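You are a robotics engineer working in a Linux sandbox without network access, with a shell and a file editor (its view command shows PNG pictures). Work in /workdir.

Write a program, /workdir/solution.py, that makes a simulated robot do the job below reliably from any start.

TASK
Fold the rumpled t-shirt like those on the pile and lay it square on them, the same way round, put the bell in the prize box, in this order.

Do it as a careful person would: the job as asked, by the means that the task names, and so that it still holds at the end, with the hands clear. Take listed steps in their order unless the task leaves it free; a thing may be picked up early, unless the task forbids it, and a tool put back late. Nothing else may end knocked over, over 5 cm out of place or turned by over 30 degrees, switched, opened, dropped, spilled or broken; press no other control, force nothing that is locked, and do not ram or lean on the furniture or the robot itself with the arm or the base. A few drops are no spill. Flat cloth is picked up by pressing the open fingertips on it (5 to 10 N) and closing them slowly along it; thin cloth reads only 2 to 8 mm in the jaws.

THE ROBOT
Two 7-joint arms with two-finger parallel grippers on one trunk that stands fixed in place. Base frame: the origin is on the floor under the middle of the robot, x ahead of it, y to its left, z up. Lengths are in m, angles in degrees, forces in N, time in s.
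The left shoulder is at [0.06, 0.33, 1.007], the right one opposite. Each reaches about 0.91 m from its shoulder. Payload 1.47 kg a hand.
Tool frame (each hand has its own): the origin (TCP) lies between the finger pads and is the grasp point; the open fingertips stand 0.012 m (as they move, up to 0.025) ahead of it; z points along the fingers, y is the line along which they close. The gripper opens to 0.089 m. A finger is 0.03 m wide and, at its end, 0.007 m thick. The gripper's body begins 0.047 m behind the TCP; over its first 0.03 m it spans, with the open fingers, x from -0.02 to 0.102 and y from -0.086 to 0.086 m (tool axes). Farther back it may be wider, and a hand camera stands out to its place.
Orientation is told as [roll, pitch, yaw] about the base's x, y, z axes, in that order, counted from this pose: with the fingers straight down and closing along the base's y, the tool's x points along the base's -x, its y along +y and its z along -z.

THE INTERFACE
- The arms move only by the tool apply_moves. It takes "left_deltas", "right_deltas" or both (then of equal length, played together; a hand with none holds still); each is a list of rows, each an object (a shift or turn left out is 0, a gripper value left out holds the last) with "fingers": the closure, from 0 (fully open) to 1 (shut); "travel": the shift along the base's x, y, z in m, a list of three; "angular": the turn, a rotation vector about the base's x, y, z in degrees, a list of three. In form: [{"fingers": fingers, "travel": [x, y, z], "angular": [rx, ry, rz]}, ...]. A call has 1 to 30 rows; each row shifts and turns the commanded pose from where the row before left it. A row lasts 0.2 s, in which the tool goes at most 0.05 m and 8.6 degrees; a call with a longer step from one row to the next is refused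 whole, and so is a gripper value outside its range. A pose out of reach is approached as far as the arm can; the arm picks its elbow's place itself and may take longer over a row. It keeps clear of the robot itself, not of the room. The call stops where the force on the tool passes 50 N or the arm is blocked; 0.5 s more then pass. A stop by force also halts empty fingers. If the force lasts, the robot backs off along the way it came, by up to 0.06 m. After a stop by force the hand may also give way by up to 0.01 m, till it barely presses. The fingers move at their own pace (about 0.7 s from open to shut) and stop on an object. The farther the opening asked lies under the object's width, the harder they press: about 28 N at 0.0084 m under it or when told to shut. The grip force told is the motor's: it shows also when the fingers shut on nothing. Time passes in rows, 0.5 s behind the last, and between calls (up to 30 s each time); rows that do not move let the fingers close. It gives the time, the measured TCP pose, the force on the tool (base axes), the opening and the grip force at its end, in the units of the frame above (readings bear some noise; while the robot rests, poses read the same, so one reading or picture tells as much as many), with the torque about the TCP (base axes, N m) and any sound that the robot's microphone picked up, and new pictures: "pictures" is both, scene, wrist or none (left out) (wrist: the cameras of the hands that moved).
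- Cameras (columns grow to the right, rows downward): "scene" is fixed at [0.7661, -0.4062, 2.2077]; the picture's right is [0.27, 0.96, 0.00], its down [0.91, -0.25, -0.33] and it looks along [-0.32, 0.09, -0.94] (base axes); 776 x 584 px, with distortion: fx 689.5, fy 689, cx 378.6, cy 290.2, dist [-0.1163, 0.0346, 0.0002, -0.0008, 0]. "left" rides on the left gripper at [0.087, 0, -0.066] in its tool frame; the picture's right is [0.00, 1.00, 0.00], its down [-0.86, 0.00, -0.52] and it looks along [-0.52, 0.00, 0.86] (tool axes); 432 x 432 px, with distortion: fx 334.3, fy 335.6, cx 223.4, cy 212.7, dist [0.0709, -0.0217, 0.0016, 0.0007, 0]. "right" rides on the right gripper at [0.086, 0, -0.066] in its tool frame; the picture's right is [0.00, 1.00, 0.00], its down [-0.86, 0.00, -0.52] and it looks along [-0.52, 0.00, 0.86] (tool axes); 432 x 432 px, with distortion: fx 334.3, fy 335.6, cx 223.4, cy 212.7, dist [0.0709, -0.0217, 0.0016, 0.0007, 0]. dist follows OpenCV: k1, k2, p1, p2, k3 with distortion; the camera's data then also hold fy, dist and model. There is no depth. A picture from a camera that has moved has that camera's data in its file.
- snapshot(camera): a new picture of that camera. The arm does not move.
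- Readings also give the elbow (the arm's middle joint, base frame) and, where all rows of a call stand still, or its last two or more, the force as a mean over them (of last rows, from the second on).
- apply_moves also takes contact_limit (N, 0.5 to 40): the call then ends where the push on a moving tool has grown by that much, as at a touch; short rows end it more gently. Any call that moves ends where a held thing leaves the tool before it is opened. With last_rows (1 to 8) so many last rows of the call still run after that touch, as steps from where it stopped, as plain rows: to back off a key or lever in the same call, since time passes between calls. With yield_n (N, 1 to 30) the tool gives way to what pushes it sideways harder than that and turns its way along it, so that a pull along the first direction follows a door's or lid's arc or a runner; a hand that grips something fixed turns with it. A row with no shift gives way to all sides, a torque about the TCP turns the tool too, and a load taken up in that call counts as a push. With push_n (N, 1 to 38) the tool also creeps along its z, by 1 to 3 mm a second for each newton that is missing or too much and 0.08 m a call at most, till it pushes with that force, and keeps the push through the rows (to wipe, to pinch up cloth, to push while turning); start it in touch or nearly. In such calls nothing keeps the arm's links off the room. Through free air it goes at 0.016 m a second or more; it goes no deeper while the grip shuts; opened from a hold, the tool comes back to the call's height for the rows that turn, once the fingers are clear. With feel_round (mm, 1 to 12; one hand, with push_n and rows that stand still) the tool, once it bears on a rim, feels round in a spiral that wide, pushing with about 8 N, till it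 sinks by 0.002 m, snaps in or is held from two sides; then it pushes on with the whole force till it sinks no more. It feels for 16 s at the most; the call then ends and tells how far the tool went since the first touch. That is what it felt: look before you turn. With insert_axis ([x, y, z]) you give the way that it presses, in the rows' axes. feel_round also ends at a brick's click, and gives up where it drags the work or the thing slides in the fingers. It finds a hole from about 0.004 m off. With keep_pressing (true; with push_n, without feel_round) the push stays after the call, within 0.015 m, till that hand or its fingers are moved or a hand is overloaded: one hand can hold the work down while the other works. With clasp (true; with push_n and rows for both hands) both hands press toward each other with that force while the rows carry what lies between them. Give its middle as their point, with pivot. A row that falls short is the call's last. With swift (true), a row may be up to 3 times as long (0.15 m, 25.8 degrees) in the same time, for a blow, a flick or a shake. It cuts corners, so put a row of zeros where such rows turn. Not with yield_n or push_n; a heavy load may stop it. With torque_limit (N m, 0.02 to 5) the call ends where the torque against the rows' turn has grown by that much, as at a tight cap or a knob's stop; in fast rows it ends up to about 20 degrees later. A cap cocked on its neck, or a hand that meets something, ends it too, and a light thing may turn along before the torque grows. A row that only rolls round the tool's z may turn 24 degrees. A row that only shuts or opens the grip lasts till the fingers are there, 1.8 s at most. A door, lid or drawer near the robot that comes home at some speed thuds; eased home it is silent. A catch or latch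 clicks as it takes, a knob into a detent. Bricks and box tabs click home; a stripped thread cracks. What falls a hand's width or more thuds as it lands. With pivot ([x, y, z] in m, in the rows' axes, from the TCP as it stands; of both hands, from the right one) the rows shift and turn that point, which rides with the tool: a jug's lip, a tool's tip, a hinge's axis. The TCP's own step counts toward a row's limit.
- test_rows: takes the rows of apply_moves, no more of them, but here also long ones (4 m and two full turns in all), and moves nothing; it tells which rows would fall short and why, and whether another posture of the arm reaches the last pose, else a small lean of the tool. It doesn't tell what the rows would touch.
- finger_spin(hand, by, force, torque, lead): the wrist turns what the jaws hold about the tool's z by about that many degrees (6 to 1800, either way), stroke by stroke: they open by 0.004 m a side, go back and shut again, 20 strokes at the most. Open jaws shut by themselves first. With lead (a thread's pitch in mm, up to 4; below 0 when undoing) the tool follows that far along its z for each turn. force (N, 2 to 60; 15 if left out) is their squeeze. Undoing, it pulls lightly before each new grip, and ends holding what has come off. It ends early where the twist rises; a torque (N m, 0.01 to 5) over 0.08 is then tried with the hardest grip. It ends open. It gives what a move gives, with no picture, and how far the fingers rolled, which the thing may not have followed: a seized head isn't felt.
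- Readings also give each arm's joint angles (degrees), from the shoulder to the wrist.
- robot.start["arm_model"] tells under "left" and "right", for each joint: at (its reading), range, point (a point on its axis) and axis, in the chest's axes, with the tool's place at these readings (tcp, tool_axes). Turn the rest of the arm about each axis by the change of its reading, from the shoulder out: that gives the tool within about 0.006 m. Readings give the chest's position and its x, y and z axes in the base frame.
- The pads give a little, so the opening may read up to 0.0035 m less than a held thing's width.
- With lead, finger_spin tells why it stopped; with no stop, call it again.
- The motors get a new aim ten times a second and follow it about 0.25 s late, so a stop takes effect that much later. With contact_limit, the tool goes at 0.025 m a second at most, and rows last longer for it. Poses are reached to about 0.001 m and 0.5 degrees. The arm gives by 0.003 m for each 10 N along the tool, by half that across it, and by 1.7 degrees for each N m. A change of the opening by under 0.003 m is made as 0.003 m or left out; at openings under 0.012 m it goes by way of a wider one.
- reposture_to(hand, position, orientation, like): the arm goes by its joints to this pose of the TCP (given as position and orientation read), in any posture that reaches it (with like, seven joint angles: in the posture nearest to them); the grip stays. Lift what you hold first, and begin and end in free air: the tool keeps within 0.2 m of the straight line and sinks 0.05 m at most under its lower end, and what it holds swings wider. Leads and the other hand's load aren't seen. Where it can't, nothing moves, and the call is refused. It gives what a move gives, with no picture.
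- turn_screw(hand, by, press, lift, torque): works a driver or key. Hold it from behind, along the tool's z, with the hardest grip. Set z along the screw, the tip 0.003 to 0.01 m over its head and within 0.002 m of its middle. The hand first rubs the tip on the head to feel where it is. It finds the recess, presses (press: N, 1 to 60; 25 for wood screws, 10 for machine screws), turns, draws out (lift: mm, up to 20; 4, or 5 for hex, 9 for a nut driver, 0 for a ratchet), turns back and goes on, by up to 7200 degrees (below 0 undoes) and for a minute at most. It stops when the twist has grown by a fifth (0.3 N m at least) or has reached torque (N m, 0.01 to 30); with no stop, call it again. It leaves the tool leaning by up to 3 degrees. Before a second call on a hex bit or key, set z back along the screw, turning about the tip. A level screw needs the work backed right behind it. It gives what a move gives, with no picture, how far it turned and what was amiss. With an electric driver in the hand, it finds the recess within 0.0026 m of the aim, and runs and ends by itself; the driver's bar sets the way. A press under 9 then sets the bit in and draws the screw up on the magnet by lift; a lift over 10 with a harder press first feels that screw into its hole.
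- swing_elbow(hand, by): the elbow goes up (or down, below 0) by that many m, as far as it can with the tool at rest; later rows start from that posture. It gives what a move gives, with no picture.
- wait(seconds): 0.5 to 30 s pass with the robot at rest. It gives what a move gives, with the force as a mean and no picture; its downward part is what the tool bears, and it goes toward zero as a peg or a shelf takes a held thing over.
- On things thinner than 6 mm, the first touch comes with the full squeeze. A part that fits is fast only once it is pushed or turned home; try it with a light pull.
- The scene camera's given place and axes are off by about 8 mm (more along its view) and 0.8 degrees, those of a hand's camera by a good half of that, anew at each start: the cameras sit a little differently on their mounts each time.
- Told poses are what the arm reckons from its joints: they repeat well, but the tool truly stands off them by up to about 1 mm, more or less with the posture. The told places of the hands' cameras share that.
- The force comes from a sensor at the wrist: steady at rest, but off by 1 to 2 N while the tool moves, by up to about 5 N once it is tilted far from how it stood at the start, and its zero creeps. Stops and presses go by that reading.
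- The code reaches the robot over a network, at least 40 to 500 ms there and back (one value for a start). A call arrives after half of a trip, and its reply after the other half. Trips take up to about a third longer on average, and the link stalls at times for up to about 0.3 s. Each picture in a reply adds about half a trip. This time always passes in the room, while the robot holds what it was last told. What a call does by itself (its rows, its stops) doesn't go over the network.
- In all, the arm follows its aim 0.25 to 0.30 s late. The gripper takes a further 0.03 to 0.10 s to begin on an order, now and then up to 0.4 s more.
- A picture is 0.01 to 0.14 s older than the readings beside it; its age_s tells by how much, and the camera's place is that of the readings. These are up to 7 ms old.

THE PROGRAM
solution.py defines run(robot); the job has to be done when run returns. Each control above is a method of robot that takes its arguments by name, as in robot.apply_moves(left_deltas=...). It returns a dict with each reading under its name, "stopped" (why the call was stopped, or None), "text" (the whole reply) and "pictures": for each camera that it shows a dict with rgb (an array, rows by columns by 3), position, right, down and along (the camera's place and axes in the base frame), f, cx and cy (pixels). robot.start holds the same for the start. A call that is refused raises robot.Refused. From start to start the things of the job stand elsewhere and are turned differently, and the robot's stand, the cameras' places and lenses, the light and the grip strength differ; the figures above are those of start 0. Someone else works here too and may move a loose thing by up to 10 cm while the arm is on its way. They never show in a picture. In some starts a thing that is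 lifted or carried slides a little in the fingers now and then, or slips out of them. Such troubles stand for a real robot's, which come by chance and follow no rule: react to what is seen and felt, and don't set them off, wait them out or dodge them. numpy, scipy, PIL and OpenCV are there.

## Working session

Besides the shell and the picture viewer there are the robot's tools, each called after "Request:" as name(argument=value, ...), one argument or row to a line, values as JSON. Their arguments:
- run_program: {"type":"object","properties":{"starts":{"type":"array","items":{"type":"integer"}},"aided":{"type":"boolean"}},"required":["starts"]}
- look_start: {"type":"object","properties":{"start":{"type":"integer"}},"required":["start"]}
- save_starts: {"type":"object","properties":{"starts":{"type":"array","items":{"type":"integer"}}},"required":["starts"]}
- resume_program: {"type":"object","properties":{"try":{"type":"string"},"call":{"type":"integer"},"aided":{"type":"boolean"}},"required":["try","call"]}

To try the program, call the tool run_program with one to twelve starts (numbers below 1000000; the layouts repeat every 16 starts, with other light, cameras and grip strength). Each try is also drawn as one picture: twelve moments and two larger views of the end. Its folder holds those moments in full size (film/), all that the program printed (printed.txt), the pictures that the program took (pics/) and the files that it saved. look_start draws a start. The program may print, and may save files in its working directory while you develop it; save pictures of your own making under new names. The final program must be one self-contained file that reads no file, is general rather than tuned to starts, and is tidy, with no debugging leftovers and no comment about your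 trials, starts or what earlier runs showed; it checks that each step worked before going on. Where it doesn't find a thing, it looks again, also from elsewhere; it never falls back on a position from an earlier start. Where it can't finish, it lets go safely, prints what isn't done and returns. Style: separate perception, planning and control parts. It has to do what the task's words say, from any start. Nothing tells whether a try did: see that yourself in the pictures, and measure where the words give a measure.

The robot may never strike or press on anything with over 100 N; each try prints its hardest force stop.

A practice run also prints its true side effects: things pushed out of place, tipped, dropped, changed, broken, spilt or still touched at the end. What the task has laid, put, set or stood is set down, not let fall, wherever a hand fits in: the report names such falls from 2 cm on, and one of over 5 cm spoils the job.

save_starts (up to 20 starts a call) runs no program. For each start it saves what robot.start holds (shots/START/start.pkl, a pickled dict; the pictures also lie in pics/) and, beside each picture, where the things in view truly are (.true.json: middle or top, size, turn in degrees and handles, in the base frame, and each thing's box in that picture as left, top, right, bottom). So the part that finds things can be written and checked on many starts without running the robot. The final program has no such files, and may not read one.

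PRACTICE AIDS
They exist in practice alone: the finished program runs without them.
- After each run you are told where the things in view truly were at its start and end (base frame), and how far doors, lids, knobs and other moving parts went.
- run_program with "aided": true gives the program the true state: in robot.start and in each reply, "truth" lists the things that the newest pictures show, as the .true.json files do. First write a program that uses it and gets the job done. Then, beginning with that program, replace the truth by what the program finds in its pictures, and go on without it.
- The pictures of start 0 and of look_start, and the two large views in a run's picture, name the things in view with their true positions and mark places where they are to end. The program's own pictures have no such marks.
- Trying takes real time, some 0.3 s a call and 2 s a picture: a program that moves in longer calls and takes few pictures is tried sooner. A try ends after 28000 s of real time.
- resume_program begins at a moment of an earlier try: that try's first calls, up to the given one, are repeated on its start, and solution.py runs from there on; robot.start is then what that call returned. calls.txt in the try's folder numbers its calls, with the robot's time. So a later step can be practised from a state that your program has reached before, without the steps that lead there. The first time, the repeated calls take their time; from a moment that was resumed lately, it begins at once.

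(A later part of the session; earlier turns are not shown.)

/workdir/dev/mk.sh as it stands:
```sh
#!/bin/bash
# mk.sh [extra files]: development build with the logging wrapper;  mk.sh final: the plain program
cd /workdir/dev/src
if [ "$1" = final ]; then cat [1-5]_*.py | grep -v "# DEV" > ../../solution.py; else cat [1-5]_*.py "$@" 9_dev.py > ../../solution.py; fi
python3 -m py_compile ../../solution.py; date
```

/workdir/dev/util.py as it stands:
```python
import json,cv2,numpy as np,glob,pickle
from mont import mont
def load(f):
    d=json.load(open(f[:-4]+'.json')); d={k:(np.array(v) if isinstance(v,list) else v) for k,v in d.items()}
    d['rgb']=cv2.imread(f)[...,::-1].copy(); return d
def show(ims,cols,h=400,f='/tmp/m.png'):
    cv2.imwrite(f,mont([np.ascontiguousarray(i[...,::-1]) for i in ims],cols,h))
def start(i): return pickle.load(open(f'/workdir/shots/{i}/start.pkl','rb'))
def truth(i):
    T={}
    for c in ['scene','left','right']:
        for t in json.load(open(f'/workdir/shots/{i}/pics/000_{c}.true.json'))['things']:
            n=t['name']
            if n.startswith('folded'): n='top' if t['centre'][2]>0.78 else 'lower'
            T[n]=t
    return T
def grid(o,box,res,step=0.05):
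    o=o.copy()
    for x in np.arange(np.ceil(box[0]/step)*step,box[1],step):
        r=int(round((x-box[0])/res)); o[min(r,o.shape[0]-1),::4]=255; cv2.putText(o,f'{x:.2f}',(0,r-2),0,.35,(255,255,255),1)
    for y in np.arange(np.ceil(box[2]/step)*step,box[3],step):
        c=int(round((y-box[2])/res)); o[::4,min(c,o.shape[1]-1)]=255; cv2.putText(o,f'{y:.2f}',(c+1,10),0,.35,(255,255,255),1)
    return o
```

```bash
cd /workdir/dev; cat src/4_ctrl.py src/5_task.py | head -c 29500
```

```text
# ----------------------------------------------------------------------------
# Control
# ----------------------------------------------------------------------------

# The longest shift and turn of a row.
SWIFT, BRISK, STEADY, GENTLE, CREEP = (0.1, 20.0), (0.045, 8.0), (0.032, 7.0), (0.022, 5.0), (0.008, 3.0)
NATURAL_JOINTS = [-60, -20, 0, 110, 0, 90, 0]
STILL = {"travel": [0.0, 0.0, 0.0]}


def closure(opening):
    return float(np.clip(1 - opening / FULL_OPENING, 0, 1))


def poses_between(hand, start, end, round_shoulder, count=24):
    """Closely spaced poses within reach, on a straight line or on an arc that keeps off the shoulder."""
    poses = np.linspace(start, end, count)
    if round_shoulder:
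        ends = np.array([start[:2], end[:2]]) - SHOULDER[hand][:2]
        radii, angles = np.linspace(*length(ends), count), np.linspace(*bearing(ends), count)
        poses[:, :2] = SHOULDER[hand][:2] + radii[:, None] * heading(angles)
    poses[1:], _ = tilted_into_reach(hand, poses[1:])
    return poses


def steps_along(poses):
    """The shifts of the TCP and the turns that lead from each pose to the next."""
    axes = tool_axes(poses)
    turns = Rotation.from_matrix(axes[1:] @ axes[:-1].transpose(0, 2, 1))
    return np.diff(poses[:, :3] - TIP_AHEAD * axes[:, :, 2], axis=0), turns.as_rotvec(degrees=True)


def rows_through(tracks, pace, round_shoulder=False):
    """Rows that take the hands through their poses in step with each other."""
    rows = {hand: [] for hand in tracks}
    for leg in range(len(next(iter(tracks.values()))) - 1):
        fine = {hand: poses_between(hand, *track[leg:leg + 2], round_shoulder) for hand, track in tracks.items()}
        needed = np.max([length(steps) / longest for poses in fine.values()
                         for steps, longest in zip(steps_along(poses), pace)], axis=0)
        spent = np.r_[0, np.cumsum(needed + 1e-6)]
        marks = np.linspace(0, spent[-1], int(spent[-1]) + 2)
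        for hand, poses in fine.items():
            shifts, turns = steps_along(vector(*(np.interp(marks, spent, column) for column in poses.T)))
            rows[hand] += [{"travel": s.tolist(), "angular": t.tolist()} for s, t in zip(shifts, turns)]
    return rows


class Arms:
    """Moves the hands by poses, and raises Trouble where a move does not arrive."""

    def __init__(self, robot):
        self.robot = robot
        self.readings = robot.start

    def pose(self, hand):
        turned = Rotation.from_euler("xyz", self.readings[hand + "_orientation"], degrees=True)
        axes = turned.as_matrix() * [-1, 1, -1]
        tip = self.readings[hand + "_position"] + TIP_AHEAD * axes[:, 2]
        facing, roll, lean = Rotation.from_matrix(axes * [1, -1, -1]).as_euler("ZXY", degrees=True)
        wound = outward(hand, tip) + SIDE[hand] * self.readings[hand + "_joint angles"][6]
        return make_pose(tip, wound + wrap(facing - wound), -lean, roll)

    def opening(self, hand):
        return self.readings[hand + "_width"]

    def call(self, name, **arguments):
        try:
            self.readings = getattr(self.robot, name)(**arguments)
        except self.robot.Refused as refusal:
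            raise Trouble(f"a move was refused ({refusal})") from refusal
        return self.readings["stopped"]

    def play(self, rows, **options):
        """Play any number of rows; returns why they were stopped, or None."""
        for first in range(0, len(next(iter(rows.values()))), 30):
            deltas = {hand + "_deltas": part[first:first + 30] for hand, part in rows.items()}
            stopped = self.call("apply_moves", **deltas, **options)
            if stopped:
                return stopped
        return None

    def rows(self, tracks, pace):
        return rows_through({hand: [self.pose(hand), *track] for hand, track in tracks.items()},
                            pace, round_shoulder=pace is SWIFT)

    def move(self, tracks, pace, opening=None, rest=0):
        rows = {hand: part + [STILL] * rest for hand, part in self.rows(tracks, pace).items()}
        if opening is not None:
            for part in rows.values():
                part[0]["fingers"] = closure(opening)
        stopped = self.play(rows, **({"swift": True} if pace is SWIFT else {}))
        if stopped:
            raise Trouble(f"a move was stopped ({stopped})")
        for hand, track in tracks.items():
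            if length(self.pose(hand)[:3] - track[-1][:3]) > 0.015:
                raise Trouble(f"the {hand} hand fell short of its aim")

    def feel(self, targets, force):
        """Move slowly until the push has grown by the force; returns whether it has."""
        rows = self.rows({hand: [pose] for hand, pose in targets.items()}, (0.005, 3.0))
        return bool(self.play(rows, contact_limit=force))

    def set_opening(self, hands, opening):
        self.play({hand: [{"fingers": closure(opening)}] for hand in hands})

    def travel(self, targets, opening=None):
        """Go to poses through free air, above all that stands on the table."""
        self.move({hand: [raised(self.pose(hand)), raised(pose)] for hand, pose in targets.items()},
                  SWIFT, opening)

    def park(self, hands=HANDS):
        """Withdraw the hands in turn, since one that reaches across may be under the other arm."""
        for hand in sorted(hands, key=lambda each: -SIDE[each] * self.pose(each)[1]):
            if not self.is_parked(hand):
                self.withdraw(hand)
        if not all(map(self.is_parked, hands)):
            raise Trouble("an arm could not be withdrawn")

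    def withdraw(self, hand):
        try:
            self.travel({hand: park_pose(hand)})
        except Trouble as trouble:
            print(f"Withdrawing the {hand} arm by its joints: {trouble}.")
        if abs(self.readings[hand + "_joint angles"][2]) > 20 or not self.is_parked(hand):
            self.reposture(hand, park_pose(hand))

    def is_parked(self, hand):
        return length(self.pose(hand)[:3] - park_pose(hand)[:3]) < 0.02

    def make_way(self, hand):
        self.park([other for other in HANDS if other != hand])

    def reposture(self, hand, pose):
        """Go to a pose by the joints, with the elbow upright."""
        axes = tool_axes(pose)
        try:
            self.call("reposture_to", hand=hand, position=(pose[:3] - TIP_AHEAD * axes[:, 2]).tolist(),
                      orientation=Rotation.from_matrix(axes * [-1, 1, -1]).as_euler("xyz", degrees=True).tolist(),
                      like=NATURAL_JOINTS)
        except Trouble as trouble:
            print(f"The {hand} arm keeps its posture: {trouble}.")

    def picture(self, camera):
        return self.robot.snapshot(camera=camera)["pictures"][camera]


def shifted(pose, xy=(0.0, 0.0), up=0.0, along_fingers=0.0):
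    return np.r_[pose[:3] + [*xy, up] + along_fingers * tool_axes(pose)[:, 2], pose[3:]]


def check_cloth_held(arms, hands):
    for hand in hands:
        if arms.opening(hand) < 0.001:
            raise Trouble(f"the {hand} hand holds no cloth")


def pinch(arms, poses, opening, draw):
    """Press the open fingertips on the cloth and shut them, drawing the hands aside meanwhile."""
    touching = {hand: shifted(pose, up=0.015 * abs(np.sin(np.radians(pose[4]))), along_fingers=tip_setback(opening))
                for hand, pose in poses.items()}
    arms.travel({hand: shifted(pose, along_fingers=-0.05) for hand, pose in touching.items()}, opening)
    arms.move({hand: [shifted(pose, along_fingers=gap) for gap in (-0.05, -0.012)]
               for hand, pose in touching.items()}, BRISK)
    shutting = [{"travel": [draw[0] / 5, draw[1] / 5, 0.0], "angular": [0.0, 0.0, 0.1 * (-1) ** i],
                 "fingers": closure(opening * (4 - i) / 5)} for i in range(5)]
    arms.play({hand: [STILL] * 4 + shutting + [STILL] for hand in poses}, push_n=7)
    check_cloth_held(arms, poses)


def pull_taut(arms, tracks):
    """Part the hands until the cloth between them pulls; returns the tracks, spaced to match."""
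    def spaced(poses, span):
        poses = np.array(poses)
        return dict(zip(HANDS, np.concatenate([at_span(poses[..., :3], span), poses[..., 3:]], axis=-1)))

    def span():
        return length(arms.pose("left")[:3] - arms.pose("right")[:3])

    arms.feel(spaced([arms.pose(hand) for hand in HANDS], min(span() + 0.1, 0.57)), 2.0)
    return spaced([tracks[hand] for hand in HANDS], span() - 0.01)


def lift_and_lay(arms, hold, opening, taut=False, draw=(0.0, 0.0), pace=STEADY):
    """Carry out a hold: pinch, lift, lay down, and let go with a stroke that flattens the pleat.

    Once the cloth is on its way, it is laid down as planned even if a hand loses it.
    """
    def part(steps):
        return {hand: track[steps] for hand, track in hold.tracks.items()}

    pinch(arms, part(0), opening, draw)
    arms.move(part(slice(1, 2)), STEADY)
    check_cloth_held(arms, hold.tracks)
    down = part(slice(2, None))
    if len(next(iter(hold.tracks.values()))) > 5:
        arms.move(part(slice(2, 5)), STEADY, rest=2)
        down = part(slice(5, None))
    if taut:
        down = pull_taut(arms, down)
    arms.move(down, pace)
    check_cloth_held(arms, down)
    arms.set_opening(down, 0.028)
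    arms.move({hand: [shifted(end, 0.04 * unit(end[:2] - before[:2]), 0.017)]
               for hand, (*_, before, end) in down.items()}, GENTLE)
    arms.park(list(down))


def let_go(arms):
    """Lower whatever the hands hold until it lies, then open and withdraw them."""
    holding = [hand for hand in HANDS if arms.readings[hand + "_gripper_force"] > 5 and arms.opening(hand) > 0.001]
    try:
        if holding:
            poses = {hand: arms.pose(hand) for hand in holding}
            for z, options in ((PILE_Z + 0.05, {}), (TABLE_Z + 0.012, {"contact_limit": 4})):
                lowered = {hand: [shifted(pose, up=min(z - pose[2], 0))] for hand, pose in poses.items()}
                arms.play(arms.rows(lowered, STEADY), **options)
        arms.set_opening(HANDS, 0.06)
        arms.park()
    except Trouble as trouble:
        print(f"While letting go: {trouble}.")


def push(arms, hand, poses, opening):
    """Come down at the first pose, and push slowly through the others with the open fingertips."""
    arms.make_way(hand)
    arms.travel({hand: poses[0]}, opening)
    arms.move({hand: [shifted(poses[0], up=0.03)]}, STEADY)
    if arms.feel({hand: poses[0]}, 8):
        raise Trouble("the fingers came down on something beside the pile")
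    arms.move({hand: poses[1:]}, CREEP)


def hover(arms, hand, grasp):
    arms.travel({hand: grasp})
    arms.move({hand: [shifted(grasp, up=0.045)]}, STEADY)


def pick_up(arms, hand, grasp):
    """Grip the bell from just above it; returns how far it reaches below the fingertips."""
    arms.set_opening([hand], 0.076)
    touched = arms.feel({hand: grasp}, 4)
    if arms.pose(hand)[2] > grasp[2] + 0.02:
        raise Trouble("the fingers came down on something beside the bell")
    arms.play({hand: [{"fingers": closure(opening), "travel": [0.0, 0.0, 0.0015 * touched]}
                      for opening in (0.058, 0.05, 0.044, 0.02)]})
    if not 0.03 < arms.opening(hand) < 0.056:
        raise Trouble("the bell is not between the fingers")
    return arms.pose(hand)[2] - grasp[2] + GRASP_GAP


def carry(arms, hand, place, hang):
    """Carry the bell just over the box's rim, and lower it until it meets something."""
    for pose in (arms.pose(hand), place):
        arms.move({hand: [shifted(pose, up=RIM_Z + 0.009 + hang - pose[2])]}, GENTLE)
        if arms.opening(hand) < 0.03:
            raise Trouble("the bell slipped out")
    arms.feel({hand: place}, 3)


def set_down(arms, hand, place, hang):
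    """Stand the bell on the box's floor, or back where it was if something is in the way."""
    taken_at = arms.pose(hand)
    carry(arms, hand, place, hang)
    if arms.pose(hand)[2] - hang > RIM_Z - 0.008:
        carry(arms, hand, taken_at, hang)
    arms.set_opening([hand], arms.opening(hand) + 0.014)
    arms.move({hand: [shifted(arms.pose(hand), up=0.07)]}, GENTLE)

# ----------------------------------------------------------------------------
# The job
# ----------------------------------------------------------------------------

LOOKOUTS = np.array([(0.55, -0.3), (0.5, -0.7), (0.6, 0.15), (0.6, 0.6), (0.3, -0.1), (0.3, -0.6)])
AWKWARD = 45.0                       # cost of a fold at which the shirt is spread out anew instead
HOME_TOLERANCE = 0.015
MOST_STACKINGS = 3
MOST_SHIRT_STEPS = 28                # for each stacking
MOST_BELL_TRIES = 8
BELL_RANGE = 0.4                     # from the box, within which the bell is looked for


class Awkward(Exception):
    """The shirt lies where the hands cannot take the next step."""


def within_reach(hold):
    if hold.cost > AWKWARD:
        raise Awkward
    return hold


class Job:
    """Looks, chooses a step, has it carried out, and looks again."""

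    def __init__(self, robot):
        self.arms = Arms(robot)
        self.camera_errors = {hand: np.zeros(2) for hand in HANDS}
        self.clear = np.zeros(GRID_SHAPE, bool)
        self.pile = self.pile_home = self.shirt_place = self.released = None
        self.done = []

    def view(self, camera, z):
        """A new picture of a camera; it also renews the map of where the table is clear."""
        view = TopView(self.arms.picture(camera), z, camera in HANDS, self.camera_errors.get(camera, (0, 0)))
        clear = view.table()
        for mask in view.garments():
            clear |= grown(mask, 0.012)
        renewed = view.seen if camera in HANDS or not self.clear.any() else False
        self.clear = np.where(renewed, clear, self.clear)
        return view

    def look(self, place, z=TABLE_Z + 0.008, height=0.6, turn=0.0, hand=None):
        hand = hand or nearer_hand(place)
        self.arms.make_way(hand)
        self.arms.travel({hand: look_pose(hand, place, height, turn)}, FULL_OPENING)
        return self.view(hand, z)

    def search(self, name, spot, z):
        """What spot finds in the scene camera's picture, or else from one lookout after another."""
        self.arms.park()
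        found = spot(self.view("scene", z))
        for place in LOOKOUTS:
            if found is None:
                found = spot(self.look(place, z))
        if found is None:
            raise Trouble(f"the {name} is nowhere to be seen")
        return found

    def calibrate(self, hand, place):
        views = [self.look(place, turn=turn, hand=hand) for turn in (40 * SIDE[hand], -40 * SIDE[hand])]
        self.camera_errors[hand] += camera_error(views, place)

    def survey(self):
        place = self.search("pile", spot_pile, TABLE_Z + 0.02)
        hand = nearer_hand(place)
        self.calibrate(hand, place)
        self.pile = find_pile(self.view(hand, TABLE_Z), place)
        self.pile_home = self.pile.board.origin
        self.shirt_place = self.search("t-shirt", lambda view: spot_shirt(view, self.pile), TABLE_Z + 0.02)
        self.calibrate(HANDS[hand == "left"], self.shirt_place)
        print("   pile", self.pile)  # DEV
        return True

    def room(self):
        return Room(~opened(~self.clear | self.pile.board_mask(), 0.007))

    def look_at_shirt(self):
        """The shirt on the table, or None if it is on the pile."""
        for height in (0.64, 0.7):
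            view = self.look(self.shirt_place, height=height)
            if loose_garment(view, self.pile) is None:
                if self.done[-1:] in (["stack"], ["off the pile"]):
                    return None
                view = self.look(self.search("t-shirt", lambda v: spot_shirt(v, self.pile), view.z), height=height)
            mask = loose_garment(view, self.pile)
            if mask is None:
                raise Trouble("the t-shirt is not where it seemed to be")
            shirt = Shirt(view, mask)
            self.shirt_place = shirt.middle
            if shirt.whole:
                break
        return shirt

    def look_at_pile(self, shift=0.0):
        place = self.pile.frame.origin + (0, shift)
        found = find_pile(self.look(place), place)
        self.pile = replace(self.pile, frame=found.frame, board=found.board)
        print("   pile", self.pile)  # DEV

    def carry_out(self, step, hold, opening, **options):
        if len(hold.tracks) == 1:
            self.arms.make_way(*hold.tracks)
        else:
            self.arms.park()
        print("   hold", step, round(float(hold.cost), 2), {h: np.round(t[[0, -3, -1]], 2).tolist() for h, t in hold.tracks.items()})  # DEV
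        self.done.append(step)
        tracks = np.array(list(hold.tracks.values()))[..., :2]
        self.released = tracks[:, -1]
        lift_and_lay(self.arms, hold, opening, **options)
        self.shirt_place = tracks[:, [-3, -1, -1]].mean(axis=(0, 1))

    def hang_by_one_end(self, shirt):
        """Start afresh. The end that is taken is laid toward the right, where the right hand gets it."""
        if shirt.lies_flat():
            tip = shirt.right_sleeve_tip()
        elif self.done:
            tip = shirt.farthest_from([*self.released, self.pile.frame.origin])
        else:
            tip = shirt.loose_end()
        grip = shirt.bite(shirt.bite(tip, 0.045), 0.025)
        self.carry_out("by one end", plan_by_one_end(grip, self.room()), 0.06, pace=BRISK)

    def spread(self, step, shirt):
        if step == "by the hem":
            hold = plan_by_hem(shirt, self.room())
        else:
            tips = shirt.corners(2) if step == "by two ends" else shirt.sleeve_tips()
            hold = plan_by_two_ends(shirt, tips, self.room())
        self.carry_out(step, within_reach(hold), 0.04, taut=True, pace=BRISK)

    def fold_first_side(self, shirt):
        holds = [plan_first_crease(shirt, side, self.pile, self.room()) for side in (1, -1)]
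        print("   first side", {s: (d["site"].angle, np.round(d["costs"], 1).tolist()) for s, d in DEBUG.items()})  # DEV
        self.carry_out("first side", within_reach(min(holds, key=lambda hold: hold.cost)), 2 * PLEAT)

    def fold_second_side(self, shirt):
        points = second_crease_grips(shirt)
        out = heading(bearing(points[1] - points[0]) - 90 * shirt.folded[0])
        hold = cheapest(plan_second_crease(points[::order, None], out[None], self.room()) for order in (1, -1))
        self.carry_out("second side", within_reach(hold), 2 * PLEAT, draw=-PLEAT * out)

    def slide_pile(self, shift):
        before = self.pile.board.origin
        push(self.arms, *plan_slide(self.pile, shift), FULL_OPENING)
        self.look_at_pile(shift)
        if abs(self.pile.board.origin[1] - before[1] - shift) > 0.025:
            raise Trouble("the pile's board did not slide as far as it was pushed")

    def slide_pile_home(self):
        """Returns whether the pile's board stands where it was found."""
        if abs(self.pile_home[1] - self.pile.board.origin[1]) > HOME_TOLERANCE:
            self.slide_pile(self.pile_home[1] - self.pile.board.origin[1])
            return abs(self.pile_home[1] - self.pile.board.origin[1]) <= HOME_TOLERANCE
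        return True

    def fold_onto_pile(self, shirt):
        self.look_at_pile()
        shift = plan_pile_shift(self.pile)
        if shift:
            self.slide_pile(shift)
            shirt = self.look_at_shirt()
            if shirt is None or not shirt.is_even_strip():
                raise Trouble("the t-shirt no longer lies as it did")
        piles = Frame(self.pile.frame.origin[None], np.array([self.pile.frame.angle]))
        hold = plan_half_fold(half_fold_grips(shirt)[:, None], piles, self.pile.size, self.room())[0]
        self.carry_out("stack", within_reach(hold), 0.05, pace=GENTLE)

    def advance_shirt(self):
        """Take the next step with the shirt; returns whether that laid it on the pile."""
        shirt = self.look_at_shirt()
        if shirt is None:
            view = self.look(self.pile.frame.origin)
            hold = plan_off_pile(view, self.pile, self.room(), self.done.count("off the pile"))
            self.carry_out("off the pile", hold, 0.06)
            return False
        step = next_step(shirt, self.done)
        print("STEP", step, "match", round(shirt.match, 3), shirt.folded, shirt.face_up, shirt.whole, shirt.frame.origin.round(3), round(shirt.frame.angle), length(shirt.corners(3) - np.roll(shirt.corners(3), 1, 0)).round(3))  # DEV
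        try:
            if step == "stack":
                self.fold_onto_pile(shirt)
                return True
            if step == "by one end":
                self.hang_by_one_end(shirt)
                return False
            self.slide_pile_home()
            if step == "second side":
                self.fold_second_side(shirt)
            elif step == "first side":
                self.fold_first_side(shirt)
            else:
                self.spread(step, shirt)
        except Awkward:
            print("AWKWARD")  # DEV
            self.hang_by_one_end(shirt)
        return False

    def square_up(self):
        """Nudge in the sides where they overhang a little; returns whether the shirt then lies square."""
        view = self.look(self.pile.frame.origin, FOLDED_Z)
        lies_square(view, self.pile)  # DEV
        for side, beyond in zip((-1, 1), overhang(view, self.pile)[:, 1]):
            if 0.008 < beyond < 0.04:
                push(self.arms, *plan_nudge(self.pile, side, beyond), NUDGE_OPENING)
                view = self.look(self.pile.frame.origin, FOLDED_Z)
        return lies_square(view, self.pile)

    def stack_shirt(self):
        """Fold the shirt onto the pile, and again if it does not lie square; returns whether it does."""
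        for _ in range(MOST_STACKINGS):
            if not self.keep_at(self.advance_shirt, MOST_SHIRT_STEPS):
                break
            if self.keep_at(self.square_up, 2):
                return True
        return False

    def look_down(self, hand, pose, z):
        """The view from an upright hand some way above a pose."""
        self.arms.make_way(hand)
        self.arms.travel({hand: pose}, FULL_OPENING)
        return self.view(hand, z)

    def locate_bell(self, place, region):
        """Look round a place with the hand turned this way and that, since its fingers hide some of it."""
        for turn in (0, 40, -40):
            bell = find_bell(self.look(place, BOARD_Z + BELL_MIDDLE, turn=turn), region)
            if bell is not None:
                return bell
        return self.search("bell", lambda view: find_bell(view, region), BOARD_Z + BELL_MIDDLE)

    def approach_bell(self, hand, bell, region, boards):
        """Bring the hand just above the bell, looking on the way; returns the grasp."""
        grasp = make_pose(at_height(bell, BOARD_Z), outward(hand, bell))
        for _ in range(2):
            view = self.look_down(hand, grasp, grasp[2] - GRASP_GAP + BELL_MIDDLE)
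            bell = find_bell(view, region)
            if bell is None:
                raise Trouble("the bell is not where it was")
            grasp = plan_bell_grasp(hand, view, bell, boards)
            print("   bell", grasp.round(3).tolist())  # DEV
        hover(self.arms, hand, grasp)
        if not bell_is_still_at(self.view(hand, view.z), bell):
            raise Trouble("the bell is no longer under the hand")
        return grasp

    def box_bell(self):
        """Returns whether the bell is seen in the box afterwards."""
        place = self.search("prize box", find_box, RIM_Z)[0].origin
        hand = nearer_hand(place)
        facing = outward(hand, place)
        over_box = make_pose(at_height(place + 0.06 * heading(facing), RIM_Z + 0.2), facing)
        view = self.look_down(hand, over_box, RIM_Z)
        box = find_box(view)
        if box is None:
            raise Trouble("the prize box is not where it seemed to be")
        inside = cell_mask(box[0].to_world(rectangle(box[1] - 0.03)))
        if find_bell(view.at(BOARD_Z + BELL_MIDDLE), inside) is not None:
            return True
        region = grown(hull_of(opened(self.clear, 0.03)), 0.01) & grown(inside, BELL_RANGE)
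        bell = self.locate_bell(place, region)
        grasp = self.approach_bell(hand, bell, region, find_boards(view) | self.pile.board_mask())
        hang = pick_up(self.arms, hand, grasp)
        set_down(self.arms, hand, plan_box_place(hand, view, box), hang)
        return find_bell(self.look_down(hand, over_box, BOARD_Z + BELL_MIDDLE), inside) is not None

    def keep_at(self, step, most):
        """Repeat a step until it reports success; returns whether it did."""
        for _ in range(most):
            try:
                if step():
                    return True
            except Trouble as trouble:
                print(f"Trying again: {trouble}.")
                let_go(self.arms)
        return False


def run(robot):
    job = Job(robot)
    if job.keep_at(job.survey, 3):
        if not job.stack_shirt():
            print("Not done: the t-shirt does not lie folded on the pile.")
        if not job.keep_at(job.slide_pile_home, 4):
            print("Not done: the pile's board is not back in its place.")
        if not job.keep_at(job.box_bell, MOST_BELL_TRIES):
            print("Not done: the bell is not in the prize box.")
    else:
        print("Not done: the t-shirt is not folded and the bell is not in the prize box.")
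    let_go(job.arms)
    job.arms.picture("scene")  # DEV
```

```bash
cd /workdir/dev; cp -r src src_030; ./mk.sh; cat rv.py | head -60; cat vv.py
```

```text
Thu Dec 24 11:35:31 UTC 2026
# rv.py RUN [h] [first] [starts...]: per start, the view on which each step was decided + short log
exec(open('/workdir/dev/lib.py').read())
import re
run=sys.argv[1]; h=int(sys.argv[2]) if len(sys.argv)>2 else 220; first=int(sys.argv[3]) if len(sys.argv)>3 else 1
rows=[]
for d in sorted(glob.glob(f'/workdir/runs/{run}_*'),key=lambda d:int(d.split('start')[1])):
    n=d.split('start')[1]
    if sys.argv[4:] and n not in sys.argv[4:]: continue
    L=open(d+'/log.txt').read().split('\n')
    P=[f for f in sorted(glob.glob(d+'/pics/*.png'),key=lambda f:int(os.path.basename(f).split('_')[0])) if '/000_' not in f]; k=-1
    out=[]; F=[]
    for l in L:
        if '] snapshot' in l: k+=1
        if l.startswith(('STEP','VERDICT')):
            m=re.match(r'STEP (.*) match (\S+)',l); t=''.join(w[0] for w in m[1].split())+':'+m[2][1:4] if m else '<'+l[8:150]+'>'
            out.append(t); F.append((P[k],t[:9]))
        elif l and not l.startswith(' '):
            t='<'+l.replace('Trying again: ','')[:90]+'>'
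            if t not in out[-3:]: out.append(t)
    T=re.findall(r' t=(\d+)',' '.join(L))
    print(n,f'(L{int(n)%16})',' '.join(out),'sim',T[-1])
    ims=[]
    for f,t in F[first:][:1900//h]:
        v=TopView(load(f),TABLE_Z+.008,'scene' not in f); g=v.garments()
        c=min((cell_places(m).mean(0) for m in g),key=lambda c:length(c-v.eye[:2]-[.07,0])) if g else v.eye[:2]
        ims.append(label(cv2.resize(crop(img(v),c,.34),(h,h),interpolation=cv2.INTER_AREA)[...,::-1].copy(),f's{n} '+os.path.basename(f)[:5]+' '+t))
    if ims: rows.append(np.hstack(ims))
W=max(r.shape[1] for r in rows); cv2.imwrite('/tmp/m.png',np.vstack([np.pad(r,((0,0),(0,W-r.shape[1]),(0,0))) for r in rows]))
# vv.py RUN..: all VERDICT pictures with metrics
__name__='x'
exec(open('/workdir/dev/q.py').read())
ims=[]
for run in sys.argv[1:]:
  for d in sorted(glob.glob(f'/workdir/runs/{run}_*')):
    P=[f for f in sorted(glob.glob(d+'/pics/*.png'),key=lambda f:int(os.path.basename(f).split('_')[0])) if '/000_' not in f]; L=open(d+'/log.txt').read(); P=P[-L.count('] snapshot'):]; k=-1; t={}
    for l in L.split('\n'):
        if '] snapshot' in l: k+=1
        if 'TRUTH' in l: t=eval(l[l.index('{'):])
        if l.startswith('VERDICT'):
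            print(run,d.split('start')[1],quality(P[k]),t.get('top_z'),l[8:]); v=TopView(load(P[k]),.815); c=min((cell_places(m).mean(0) for m in v.garments()),key=lambda c:length(c-v.eye[:2]-[.07,0]))
            uv=np.stack(np.meshgrid(np.arange(.15,-.15,-.001),np.arange(.15,-.15,-.001),indexing='ij'),-1)
            ims.append(label(cv2.remap(v.picture['rgb'],pixel_of(v.picture,at_height(c+uv,v.z)-v.eye),None,cv2.INTER_CUBIC),run+' '+d.split('start')[1]))
        elif l and not l.startswith((' ','STEP','END')): print(l[:200])
show(ims,6,300)
```

Request:
run_program(
  starts=[96,97,98,99,100,101,102,103,106,107,110,111],
)

```text
start 96: the program ran to its end; ended at 350 s after 145 calls; force stops 0; side effects: none; picture: runs/030_start96/film.png
truly, at the start (base frame, m): yellow t-shirt middle [0.58, 0.052, 0.775], its own corners (two of the hem, then the upper outer ends) [[0.515, 0.043, 0.741], [0.576, 0.077, 0.741], [0.682, 0.017, 0.741], [0.594, 0.009, 0.741]], the middle of its top edge [0.59, 0.027, 0.816], 17% lying open; bell middle [0.301, -0.515, 0.754], turned 15.0 degrees; club box top [0.304, -0.769, 0.761], turned -92.0 degrees; prize box middle [0.304, -0.769, 0.774], turned -92.0 degrees; red reflector middle [0.313, -0.814, 0.772], turned -6.0 degrees; prize board middle [0.306, -0.706, 0.748], turned -92.0 degrees
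truly, at the end (base frame, m): yellow t-shirt middle [0.549, -0.724, 0.811], its own corners (two of the hem, then the upper outer ends) [[0.665, -0.654, 0.804], [0.67, -0.764, 0.807], [0.599, -0.691, 0.818], [0.582, -0.701, 0.805]], the middle of its top edge [0.67, -0.73, 0.802], 28% lying open; bell middle [0.304, -0.758, 0.775], turned -118.0 degrees; club box top [0.304, -0.769, 0.761], turned -92.0 degrees; prize box middle [0.304, -0.769, 0.774], turned -92.0 degrees; red reflector middle [0.313, -0.815, 0.772], turned -6.0 degrees; prize board middle [0.306, -0.706, 0.748], turned -92.0 degrees

start 97: the program ran to its end; ended at 413 s after 164 calls; force stops 0; side effects: none; picture: runs/030_start97/film.png
truly, at the start (base frame, m): yellow t-shirt middle [0.767, 0.396, 0.775], its own corners (two of the hem, then the upper outer ends) [[0.72, 0.351, 0.741], [0.75, 0.414, 0.741], [0.87, 0.428, 0.741], [0.804, 0.37, 0.741]], the middle of its top edge [0.79, 0.382, 0.816], 17% lying open; bell middle [0.39, -0.21, 0.773], turned 10.0 degrees; club box top [0.374, -0.394, 0.761], turned -88.0 degrees; prize board middle [0.371, -0.331, 0.748], turned -88.0 degrees; folded yellow t-shirt middle [0.595, -0.353, 0.788], turned -89.0 degrees; folded yellow t-shirt middle [0.603, -0.348, 0.767], turned -91.0 degrees; prize box middle [0.374, -0.394, 0.774], turned -88.0 degrees; t-shirt board middle [0.6, -0.35, 0.748], turned -90.0 degrees; red reflector middle [0.386, -0.438, 0.772], turned -2.0 degrees
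truly, at the end (base frame, m): yellow t-shirt middle [0.589, -0.342, 0.812], its own corners (two of the hem, then the upper outer ends) [[0.713, -0.273, 0.815], [0.712, -0.406, 0.81], [0.628, -0.337, 0.81], [0.646, -0.329, 0.807]], the middle of its top edge [0.71, -0.352, 0.805], 29% lying open; bell middle [0.374, -0.383, 0.777], turned -98.0 degrees; club box top [0.374, -0.394, 0.761], turned -88.0 degrees; red reflector middle [0.386, -0.438, 0.772], turned -2.0 degrees

start 98: the program ran to its end; ended at 428 s after 179 calls; force stops 0; side effects: none; picture: runs/030_start98/film.png
truly, at the start (base frame, m): yellow t-shirt middle [0.654, 0.045, 0.775], its own corners (two of the hem, then the upper outer ends) [[0.594, 0.019, 0.741], [0.644, 0.068, 0.741], [0.762, 0.039, 0.741], [0.68, 0.008, 0.741]], the middle of its top edge [0.671, 0.024, 0.816], 17% lying open; bell middle [0.298, -0.479, 0.759], turned 146.0 degrees; club box top [0.368, -0.7, 0.761], turned -87.0 degrees; prize box middle [0.368, -0.7, 0.774], turned -87.0 degrees; red reflector middle [0.38, -0.744, 0.772], turned -1.0 degrees
truly, at the end (base frame, m): yellow t-shirt middle [0.597, -0.641, 0.812], its own corners (two of the hem, then the upper outer ends) [[0.718, -0.572, 0.803], [0.711, -0.709, 0.809], [0.634, -0.636, 0.809], [0.631, -0.612, 0.804]], the middle of its top edge [0.721, -0.638, 0.799], 28% lying open; bell middle [0.364, -0.684, 0.777], turned 114.0 degrees; club box top [0.368, -0.7, 0.761], turned -87.0 degrees; prize box middle [0.368, -0.7, 0.774], turned -87.0 degrees; red reflector middle [0.38, -0.745, 0.772], turned -1.0 degrees; prize board middle [0.365, -0.637, 0.748], turned -87.0 degrees

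start 99: the program ran to its end; ended at 1274 s after 441 calls; force stops 0; side effects: none; picture: runs/030_start99/film.png
truly, at the start (base frame, m): yellow t-shirt middle [0.567, 0.306, 0.775], its own corners (two of the hem, then the upper outer ends) [[0.521, 0.259, 0.741], [0.549, 0.323, 0.741], [0.669, 0.341, 0.741], [0.604, 0.281, 0.741]], the middle of its top edge [0.59, 0.292, 0.816], 17% lying open; bell middle [0.231, -0.294, 0.756], turned 121.0 degrees; folded yellow t-shirt middle [0.542, -0.405, 0.788], turned -86.0 degrees; prize board middle [0.322, -0.358, 0.748], turned -89.0 degrees; folded yellow t-shirt middle [0.554, -0.398, 0.767], turned -89.0 degrees; t-shirt board middle [0.548, -0.402, 0.748], turned -87.0 degrees; prize box middle [0.323, -0.421, 0.774], turned -89.0 degrees; red reflector middle [0.334, -0.466, 0.772], turned -3.0 degrees
truly, at the end (base frame, m): yellow t-shirt middle [0.5, 0.034, 0.755], its own corners (two of the hem, then the upper outer ends) [[0.511, 0.105, 0.757], [0.441, 0.286, 0.75], [0.485, 0.157, 0.748], [0.453, -0.219, 0.748]], the middle of its top edge [0.561, -0.038, 0.742], 40% lying open; bell middle [0.331, -0.402, 0.777], turned 9.0 degrees; club box top [0.322, -0.417, 0.761], turned -89.0 degrees; red reflector middle [0.333, -0.462, 0.772], turned -3.0 degrees; prize box middle [0.322, -0.417, 0.774], turned -89.0 degrees
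truly, parts that move: light switch rocker turns from -7 (shut) to 7 (open) degrees: 7 at the start, 7 to 7 on the way, 7 at the end

start 100: the program ran to its end; ended at 330 s after 134 calls; force stops 0; side effects: none; picture: runs/030_start100/film.png
truly, at the start (base frame, m): yellow t-shirt middle [0.6, 0.616, 0.775], its own corners (two of the hem, then the upper outer ends) [[0.546, 0.579, 0.741], [0.586, 0.636, 0.741], [0.707, 0.629, 0.741], [0.632, 0.583, 0.741]], the middle of its top edge [0.62, 0.597, 0.816], 17% lying open; bell middle [0.282, 0.034, 0.773], turned -123.0 degrees; club box top [0.316, -0.122, 0.761], turned -93.0 degrees; folded yellow t-shirt middle [0.548, -0.114, 0.788], turned -83.0 degrees; folded yellow t-shirt middle [0.56, -0.104, 0.767], turned -85.0 degrees; t-shirt board middle [0.553, -0.111, 0.748], turned -84.0 degrees; prize board middle [0.319, -0.059, 0.748], turned -93.0 degrees; prize box middle [0.316, -0.122, 0.774], turned -93.0 degrees; red reflector middle [0.323, -0.167, 0.772], turned -7.0 degrees
truly, at the end (base frame, m): yellow t-shirt middle [0.54, -0.113, 0.81], its own corners (two of the hem, then the upper outer ends) [[0.652, -0.05, 0.808], [0.671, -0.168, 0.81], [0.592, -0.09, 0.804], [0.589, -0.135, 0.81]], the middle of its top edge [0.653, -0.098, 0.806], 28% lying open; bell middle [0.319, -0.105, 0.777], turned -95.0 degrees; club box top [0.316, -0.122, 0.761], turned -93.0 degrees

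start 101: the program ran to its end; ended at 407 s after 161 calls; force stops 0; side effects: none; picture: runs/030_start101/film.png
truly, at the start (base frame, m): yellow t-shirt middle [0.674, 0.185, 0.775], its own corners (two of the hem, then the upper outer ends) [[0.615, 0.156, 0.741], [0.663, 0.207, 0.741], [0.781, 0.183, 0.741], [0.701, 0.149, 0.741]], the middle of its top edge [0.691, 0.164, 0.816], 17% lying open; bell middle [0.275, -0.418, 0.773], turned -135.0 degrees; club box top [0.317, -0.58, 0.761], turned -86.0 degrees; red reflector middle [0.33, -0.624, 0.772], turned 0.0 degrees; prize box middle [0.317, -0.58, 0.774], turned -86.0 degrees; prize board middle [0.312, -0.517, 0.748], turned -86.0 degrees
truly, at the end (base frame, m): yellow t-shirt middle [0.537, -0.483, 0.811], its own corners (two of the hem, then the upper outer ends) [[0.653, -0.391, 0.805], [0.662, -0.506, 0.814], [0.578, -0.449, 0.808], [0.601, -0.486, 0.82]], the middle of its top edge [0.66, -0.501, 0.816], 29% lying open; bell middle [0.315, -0.561, 0.777], turned 130.0 degrees; club box top [0.317, -0.58, 0.761], turned -86.0 degrees; red reflector middle [0.33, -0.624, 0.772], turned 0.0 degrees; prize box middle [0.317, -0.58, 0.774], turned -86.0 degrees; prize board middle [0.312, -0.517, 0.748], turned -86.0 degrees

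start 102: the program ran to its end; ended at 721 s after 256 calls; force stops 0; side effects: none; picture: runs/030_start102/film.png
truly, at the start (base frame, m): yellow t-shirt middle [0.673, 0.084, 0.775], its own corners (two of the hem, then the upper outer ends) [[0.613, 0.057, 0.741], [0.663, 0.106, 0.741], [0.781, 0.078, 0.741], [0.699, 0.046, 0.741]], the middle of its top edge [0.69, 0.062, 0.816], 17% lying open; bell middle [0.298, -0.492, 0.773], turned -127.0 degrees; club box top [0.33, -0.621, 0.761], turned -91.0 degrees; red reflector middle [0.339, -0.666, 0.772], turned -5.0 degrees; prize box middle [0.33, -0.621, 0.774], turned -91.0 degrees; prize board middle [0.331, -0.558, 0.748], turned -91.0 degrees
truly, at the end (base frame, m): yellow t-shirt middle [0.546, -0.64, 0.812], its own corners (two of the hem, then the upper outer ends) [[0.674, -0.583, 0.811], [0.664, -0.718, 0.81], [0.592, -0.635, 0.809], [0.582, -0.606, 0.81]], the middle of its top edge [0.666, -0.639, 0.8], 27% lying open; bell middle [0.325, -0.61, 0.777], turned -135.0 degrees; club box top [0.33, -0.621, 0.761], turned -91.0 degrees; red reflector middle [0.339, -0.666, 0.772], turned -5.0 degrees; prize box middle [0.33, -0.621, 0.774], turned -91.0 degrees; prize board middle [0.331, -0.558, 0.748], turned -91.0 degrees
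truly, parts that move: light switch rocker turns from -7 (shut) to 7 (open) degrees: 7 at the start, 7 to 7 on the way, 7 at the end

start 103: the program ran to its end; ended at 898 s after 303 calls; force stops 0; side effects: none; picture: runs/030_start103/film.png
truly, at the start (base frame, m): yellow t-shirt middle [0.786, 0.292, 0.775], its own corners (two of the hem, then the upper outer ends) [[0.731, 0.256, 0.741], [0.772, 0.313, 0.741], [0.893, 0.304, 0.741], [0.817, 0.259, 0.741]], the middle of its top edge [0.806, 0.274, 0.816], 17% lying open; bell middle [0.457, -0.254, 0.773], turned 55.0 degrees; club box top [0.414, -0.434, 0.761], turned -94.0 degrees; prize board middle [0.419, -0.371, 0.748], turned -94.0 degrees; prize box middle [0.414, -0.434, 0.774], turned -94.0 degrees; red reflector middle [0.42, -0.48, 0.772], turned -8.0 degrees; folded yellow t-shirt middle [0.65, -0.422, 0.788], turned -89.0 degrees; folded yellow t-shirt middle [0.659, -0.418, 0.767], turned -92.0 degrees
truly, at the end (base frame, m): yellow t-shirt middle [0.646, -0.42, 0.811], its own corners (two of the hem, then the upper outer ends) [[0.774, -0.349, 0.813], [0.768, -0.501, 0.812], [0.712, -0.46, 0.81], [0.687, -0.391, 0.804]], the middle of its top edge [0.762, -0.421, 0.807], 27% lying open; bell middle [0.421, -0.421, 0.777], turned -48.0 degrees; club box top [0.414, -0.434, 0.761], turned -94.0 degrees; red reflector middle [0.421, -0.48, 0.772], turned -8.0 degrees

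start 106: the program ran to its end; ended at 423 s after 157 calls; force stops 0; side effects: none; picture: runs/030_start106/film.png
truly, at the start (base frame, m): yellow t-shirt middle [0.659, 0.441, 0.775], its own corners (two of the hem, then the upper outer ends) [[0.601, 0.411, 0.741], [0.648, 0.463, 0.741], [0.767, 0.442, 0.741], [0.687, 0.406, 0.741]], the middle of its top edge [0.677, 0.421, 0.816], 17% lying open; bell middle [0.383, -0.195, 0.773], turned 33.0 degrees; club box top [0.418, -0.337, 0.761], turned -93.0 degrees; prize board middle [0.421, -0.274, 0.748], turned -93.0 degrees; prize box middle [0.418, -0.337, 0.774], turned -93.0 degrees; red reflector middle [0.425, -0.383, 0.772], turned -7.0 degrees; folded yellow t-shirt middle [0.641, -0.309, 0.788], turned -86.0 degrees
truly, at the end (base frame, m): yellow t-shirt middle [0.634, -0.306, 0.812], its own corners (two of the hem, then the upper outer ends) [[0.763, -0.237, 0.812], [0.745, -0.322, 0.812], [0.669, -0.334, 0.824], [0.647, -0.323, 0.815]], the middle of its top edge [0.757, -0.302, 0.81], 28% lying open; bell middle [0.424, -0.315, 0.777], turned 96.0 degrees; club box top [0.418, -0.337, 0.761], turned -93.0 degrees
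truly, parts that move: light switch rocker turns from -7 (shut) to 7 (open) degrees: 7 at the start, 7 to 7 on the way, 7 at the end

start 107: the program ran to its end; ended at 424 s after 172 calls; force stops 0; side effects: none; picture: runs/030_start107/film.png
truly, at the start (base frame, m): yellow t-shirt middle [0.694, 0.368, 0.775], its own corners (two of the hem, then the upper outer ends) [[0.644, 0.326, 0.741], [0.678, 0.387, 0.741], [0.799, 0.392, 0.741], [0.729, 0.339, 0.741]], the middle of its top edge [0.716, 0.352, 0.816], 18% lying open; bell middle [0.312, -0.196, 0.773], turned -118.0 degrees; club box top [0.316, -0.374, 0.761], turned -92.0 degrees; prize board middle [0.318, -0.311, 0.748], turned -92.0 degrees; prize box middle [0.316, -0.374, 0.774], turned -92.0 degrees; folded yellow t-shirt middle [0.542, -0.368, 0.788], turned -85.0 degrees; folded yellow t-shirt middle [0.554, -0.36, 0.767], turned -88.0 degrees; red reflector middle [0.324, -0.419, 0.772], turned -6.0 degrees; t-shirt board middle [0.547, -0.365, 0.748], turned -86.0 degrees
truly, at the end (base frame, m): yellow t-shirt middle [0.541, -0.362, 0.812], its own corners (two of the hem, then the upper outer ends) [[0.667, -0.284, 0.808], [0.664, -0.436, 0.812], [0.581, -0.358, 0.816], [0.592, -0.352, 0.804]], the middle of its top edge [0.658, -0.361, 0.8], 28% lying open; bell middle [0.314, -0.354, 0.777], turned 121.0 degrees; club box top [0.316, -0.374, 0.761], turned -92.0 degrees; red reflector middle [0.324, -0.419, 0.772], turned -6.0 degrees

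start 110: the program ran to its end; ended at 393 s after 163 calls; force stops 0; side effects: none; picture: runs/030_start110/film.png
truly, at the start (base frame, m): yellow t-shirt middle [0.774, 0.467, 0.775], its own corners (two of the hem, then the upper outer ends) [[0.709, 0.467, 0.741], [0.775, 0.492, 0.741], [0.87, 0.418, 0.741], [0.783, 0.423, 0.741]], the middle of its top edge [0.781, 0.441, 0.816], 17% lying open; bell middle [0.328, -0.229, 0.759], turned -107.0 degrees; club box top [0.43, -0.376, 0.761], turned -85.0 degrees; prize board middle [0.425, -0.314, 0.748], turned -85.0 degrees; prize box middle [0.43, -0.376, 0.774], turned -85.0 degrees; red reflector middle [0.444, -0.42, 0.772], turned 1.0 degrees
truly, at the end (base frame, m): yellow t-shirt middle [0.64, -0.33, 0.812], its own corners (two of the hem, then the upper outer ends) [[0.761, -0.246, 0.809], [0.759, -0.368, 0.809], [0.681, -0.35, 0.83], [0.665, -0.336, 0.803]], the middle of its top edge [0.758, -0.317, 0.805], 28% lying open; bell middle [0.424, -0.365, 0.777], turned 161.0 degrees; club box top [0.431, -0.376, 0.761], turned -85.0 degrees

start 111: the program ran to its end; ended at 337 s after 143 calls; force stops 0; side effects: none; picture: runs/030_start111/film.png
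truly, at the start (base frame, m): yellow t-shirt middle [0.676, 0.444, 0.775], its own corners (two of the hem, then the upper outer ends) [[0.618, 0.414, 0.741], [0.665, 0.466, 0.741], [0.784, 0.446, 0.741], [0.704, 0.409, 0.741]], the middle of its top edge [0.694, 0.424, 0.816], 17% lying open; bell middle [0.389, -0.053, 0.754], turned 176.0 degrees; club box top [0.366, -0.305, 0.761], turned -94.0 degrees; prize board middle [0.37, -0.242, 0.748], turned -94.0 degrees; prize box middle [0.366, -0.305, 0.774], turned -94.0 degrees; folded yellow t-shirt middle [0.598, -0.248, 0.788], turned -88.0 degrees; red reflector middle [0.373, -0.35, 0.772], turned -8.0 degrees; folded yellow t-shirt middle [0.607, -0.243, 0.767], turned -91.0 degrees
truly, at the end (base frame, m): yellow t-shirt middle [0.595, -0.247, 0.811], its own corners (two of the hem, then the upper outer ends) [[0.717, -0.186, 0.807], [0.721, -0.32, 0.806], [0.627, -0.231, 0.811], [0.617, -0.261, 0.807]], the middle of its top edge [0.712, -0.242, 0.8], 28% lying open; bell middle [0.374, -0.288, 0.775], turned -140.0 degrees; club box top [0.366, -0.305, 0.761], turned -94.0 degrees
```

```bash
cd /workdir/dev; python3 rv.py 030 160 1 99 102 103; cp /tmp/m.png /tmp/m1.png; python3 vv.py 030; grep -n "def show" -A8 lib.py
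```

```text
99 (L3) boe:.33 bte:.69 bts:.77 bth:.76 fs:.91 <the left hand fell short of its aim.> ss:.90 s:.93 <the t-shirt no longer lies as it did.> boe:.93 bte:.60 bts:.74 bth:.91 boe:.91 bte:.74 bts:.76 bte:.80 bts:.69 bth:.70 fs:.91 ss:.88 boe:.95 bte:.58 boe:.63 bte:.64 bts:.77 bth:.72 boe:.91 bte:.77 boe:.66 <Not done: the t-shirt does not lie folded on the pile.> <END real 5613> sim 1274
102 (L6) boe:.31 bte:.70 bts:.77 bth:.76 fs:.92 ss:.89 boe:.93 bte:.82 bts:.77 bth:.74 fs:.92 ss:.91 s:.94 <beyond [[4, 5], [10, -3]] out 6 ink 1303 7> <beyond [[4, 5], [10, -3]] out 6 ink 1303 7> <the bell is no longer under the hand.> <END real 3484> sim 720
103 (L7) boe:.30 bte:.59 bts:.74 boe:.71 bte:.64 bts:.80 bth:.88 bte:.86 bts:.75 bth:.75 boe:.93 bte:.65 bts:.72 bth:.77 fs:.91 ss:.95 s:.94 <beyond [[8, 11], [4, 3]] out 2 ink 1368 5> <beyond [[8, 3], [4, 3]] out 2 ink 1337 4> <END real 4260> sim 898
030 100 size 246x227 fill 0.88 W 191 197 207 221 225 collar w112 o+8 bike w120 o+5 None beyond [[9, 10], [2, 4]] out 6 ink 1207 7
030 100 size 246x226 fill 0.88 W 191 197 207 217 223 collar w113 o+9 bike w120 o+4 None beyond [[9, 8], [3, 4]] out 6 ink 1207 7
030 101 size 247x228 fill 0.87 W 192 202 210 220 226 collar w107 o-23 bike w115 o-16 None beyond [[6, 5], [6, 13]] out 6 ink 1295 9
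030 101 size 247x223 fill 0.88 W 194 202 210 214 222 collar w104 o-21 bike w116 o-14 None beyond [[7, 5], [5, 7]] out 5 ink 1306 9
030 102 size 247x216 fill 0.88 W 186 194 200 210 210 collar w99 o+6 bike w116 o+5 None beyond [[4, 5], [10, -3]] out 6 ink 1303 7
030 102 size 247x216 fill 0.88 W 186 194 200 210 210 collar w99 o+6 bike w116 o+5 None beyond [[4, 5], [10, -3]] out 6 ink 1303 7
Trying again: the bell is no longer under the hand.
030 103 size 243x220 fill 0.88 W 186 196 202 212 218 collar w120 o+8 bike w118 o-1 None beyond [[8, 11], [4, 3]] out 2 ink 1368 5
030 103 size 242x210 fill 0.91 W 186 194 200 206 210 collar w116 o+5 bike w116 o-3 None beyond [[8, 3], [4, 3]] out 2 ink 1337 4
030 106 size 250x209 fill 0.90 W 193 195 201 205 208 collar w107 o+1 bike w118 o+5 None beyond [[7, 3], [8, -5]] out 5 ink 1272 5
030 106 size 250x209 fill 0.90 W 193 195 201 205 208 collar w107 o+1 bike w118 o+5 None beyond [[7, 3], [8, -5]] out 5 ink 1272 5
The left arm keeps its posture: a move was refused (it found no way there; nothing moved).
030 107 size 236x228 fill 0.86 W 182 192 210 224 226 collar w118 o+6 bike w106 o-4 None beyond [[2, 11], [7, 12]] out 6 ink 1195 5
030 107 size 238x223 fill 0.87 W 184 192 210 220 222 collar w123 o+9 bike w106 o-7 None beyond [[2, 5], [7, 13]] out 6 ink 1211 6
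030 110 size 245x213 fill 0.89 W 188 200 206 209 210 collar w105 o+1 bike w117 o+6 None beyond [[6, 10], [6, -4]] out 6 ink 1319 5
030 110 size 245x210 fill 0.90 W 189 200 204 208 203 collar w105 o-0 bike w117 o+4 None beyond [[6, 7], [4, -4]] out 6 ink 1322 5
030 111 size 246x220 fill 0.88 W 188 198 208 216 220 collar w110 o+4 bike w114 o+1 None beyond [[2, 4], [12, 8]] out 6 ink 1373 11
030 111 size 246x220 fill 0.88 W 188 198 208 216 220 collar w110 o+4 bike w114 o+1 None beyond [[2, 4], [12, 8]] out 6 ink 1373 11
030 96 size 248x223 fill 0.89 W 193 203 209 217 221 collar w103 o-12 bike w120 o+3 None beyond [[3, 6], [14, 2]] out 6 ink 1347 8
030 96 size 248x223 fill 0.89 W 193 203 209 217 221 collar w103 o-12 bike w120 o+3 None beyond [[3, 6], [14, 2]] out 6 ink 1347 8
030 97 size 249x227 fill 0.87 W 193 204 210 223 226 collar w114 o-5 bike w118 o+5 None beyond [[7, 5], [9, 9]] out 4 ink 1268 3
030 97 size 250x220 fill 0.89 W 192 204 208 218 220 collar w104 o-4 bike w118 o+1 None beyond [[7, 5], [11, 5]] out 6 ink 1289 2
Trying again: the left hand holds no cloth.
030 98 size 248x222 fill 0.90 W 198 202 210 218 222 collar w93 o+2 bike w109 o+6 None beyond [[9, 0], [5, 14]] out 4 ink 1265 8
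030 98 size 248x218 fill 0.91 W 198 200 210 214 214 collar w92 o+4 bike w110 o+9 None beyond [[9, 0], [5, 8]] out 4 ink 1255 8
Trying again: the left hand fell short of its aim.
Trying again: the t-shirt no longer lies as it did.
Not done: the t-shirt does not lie folded on the pile.
```

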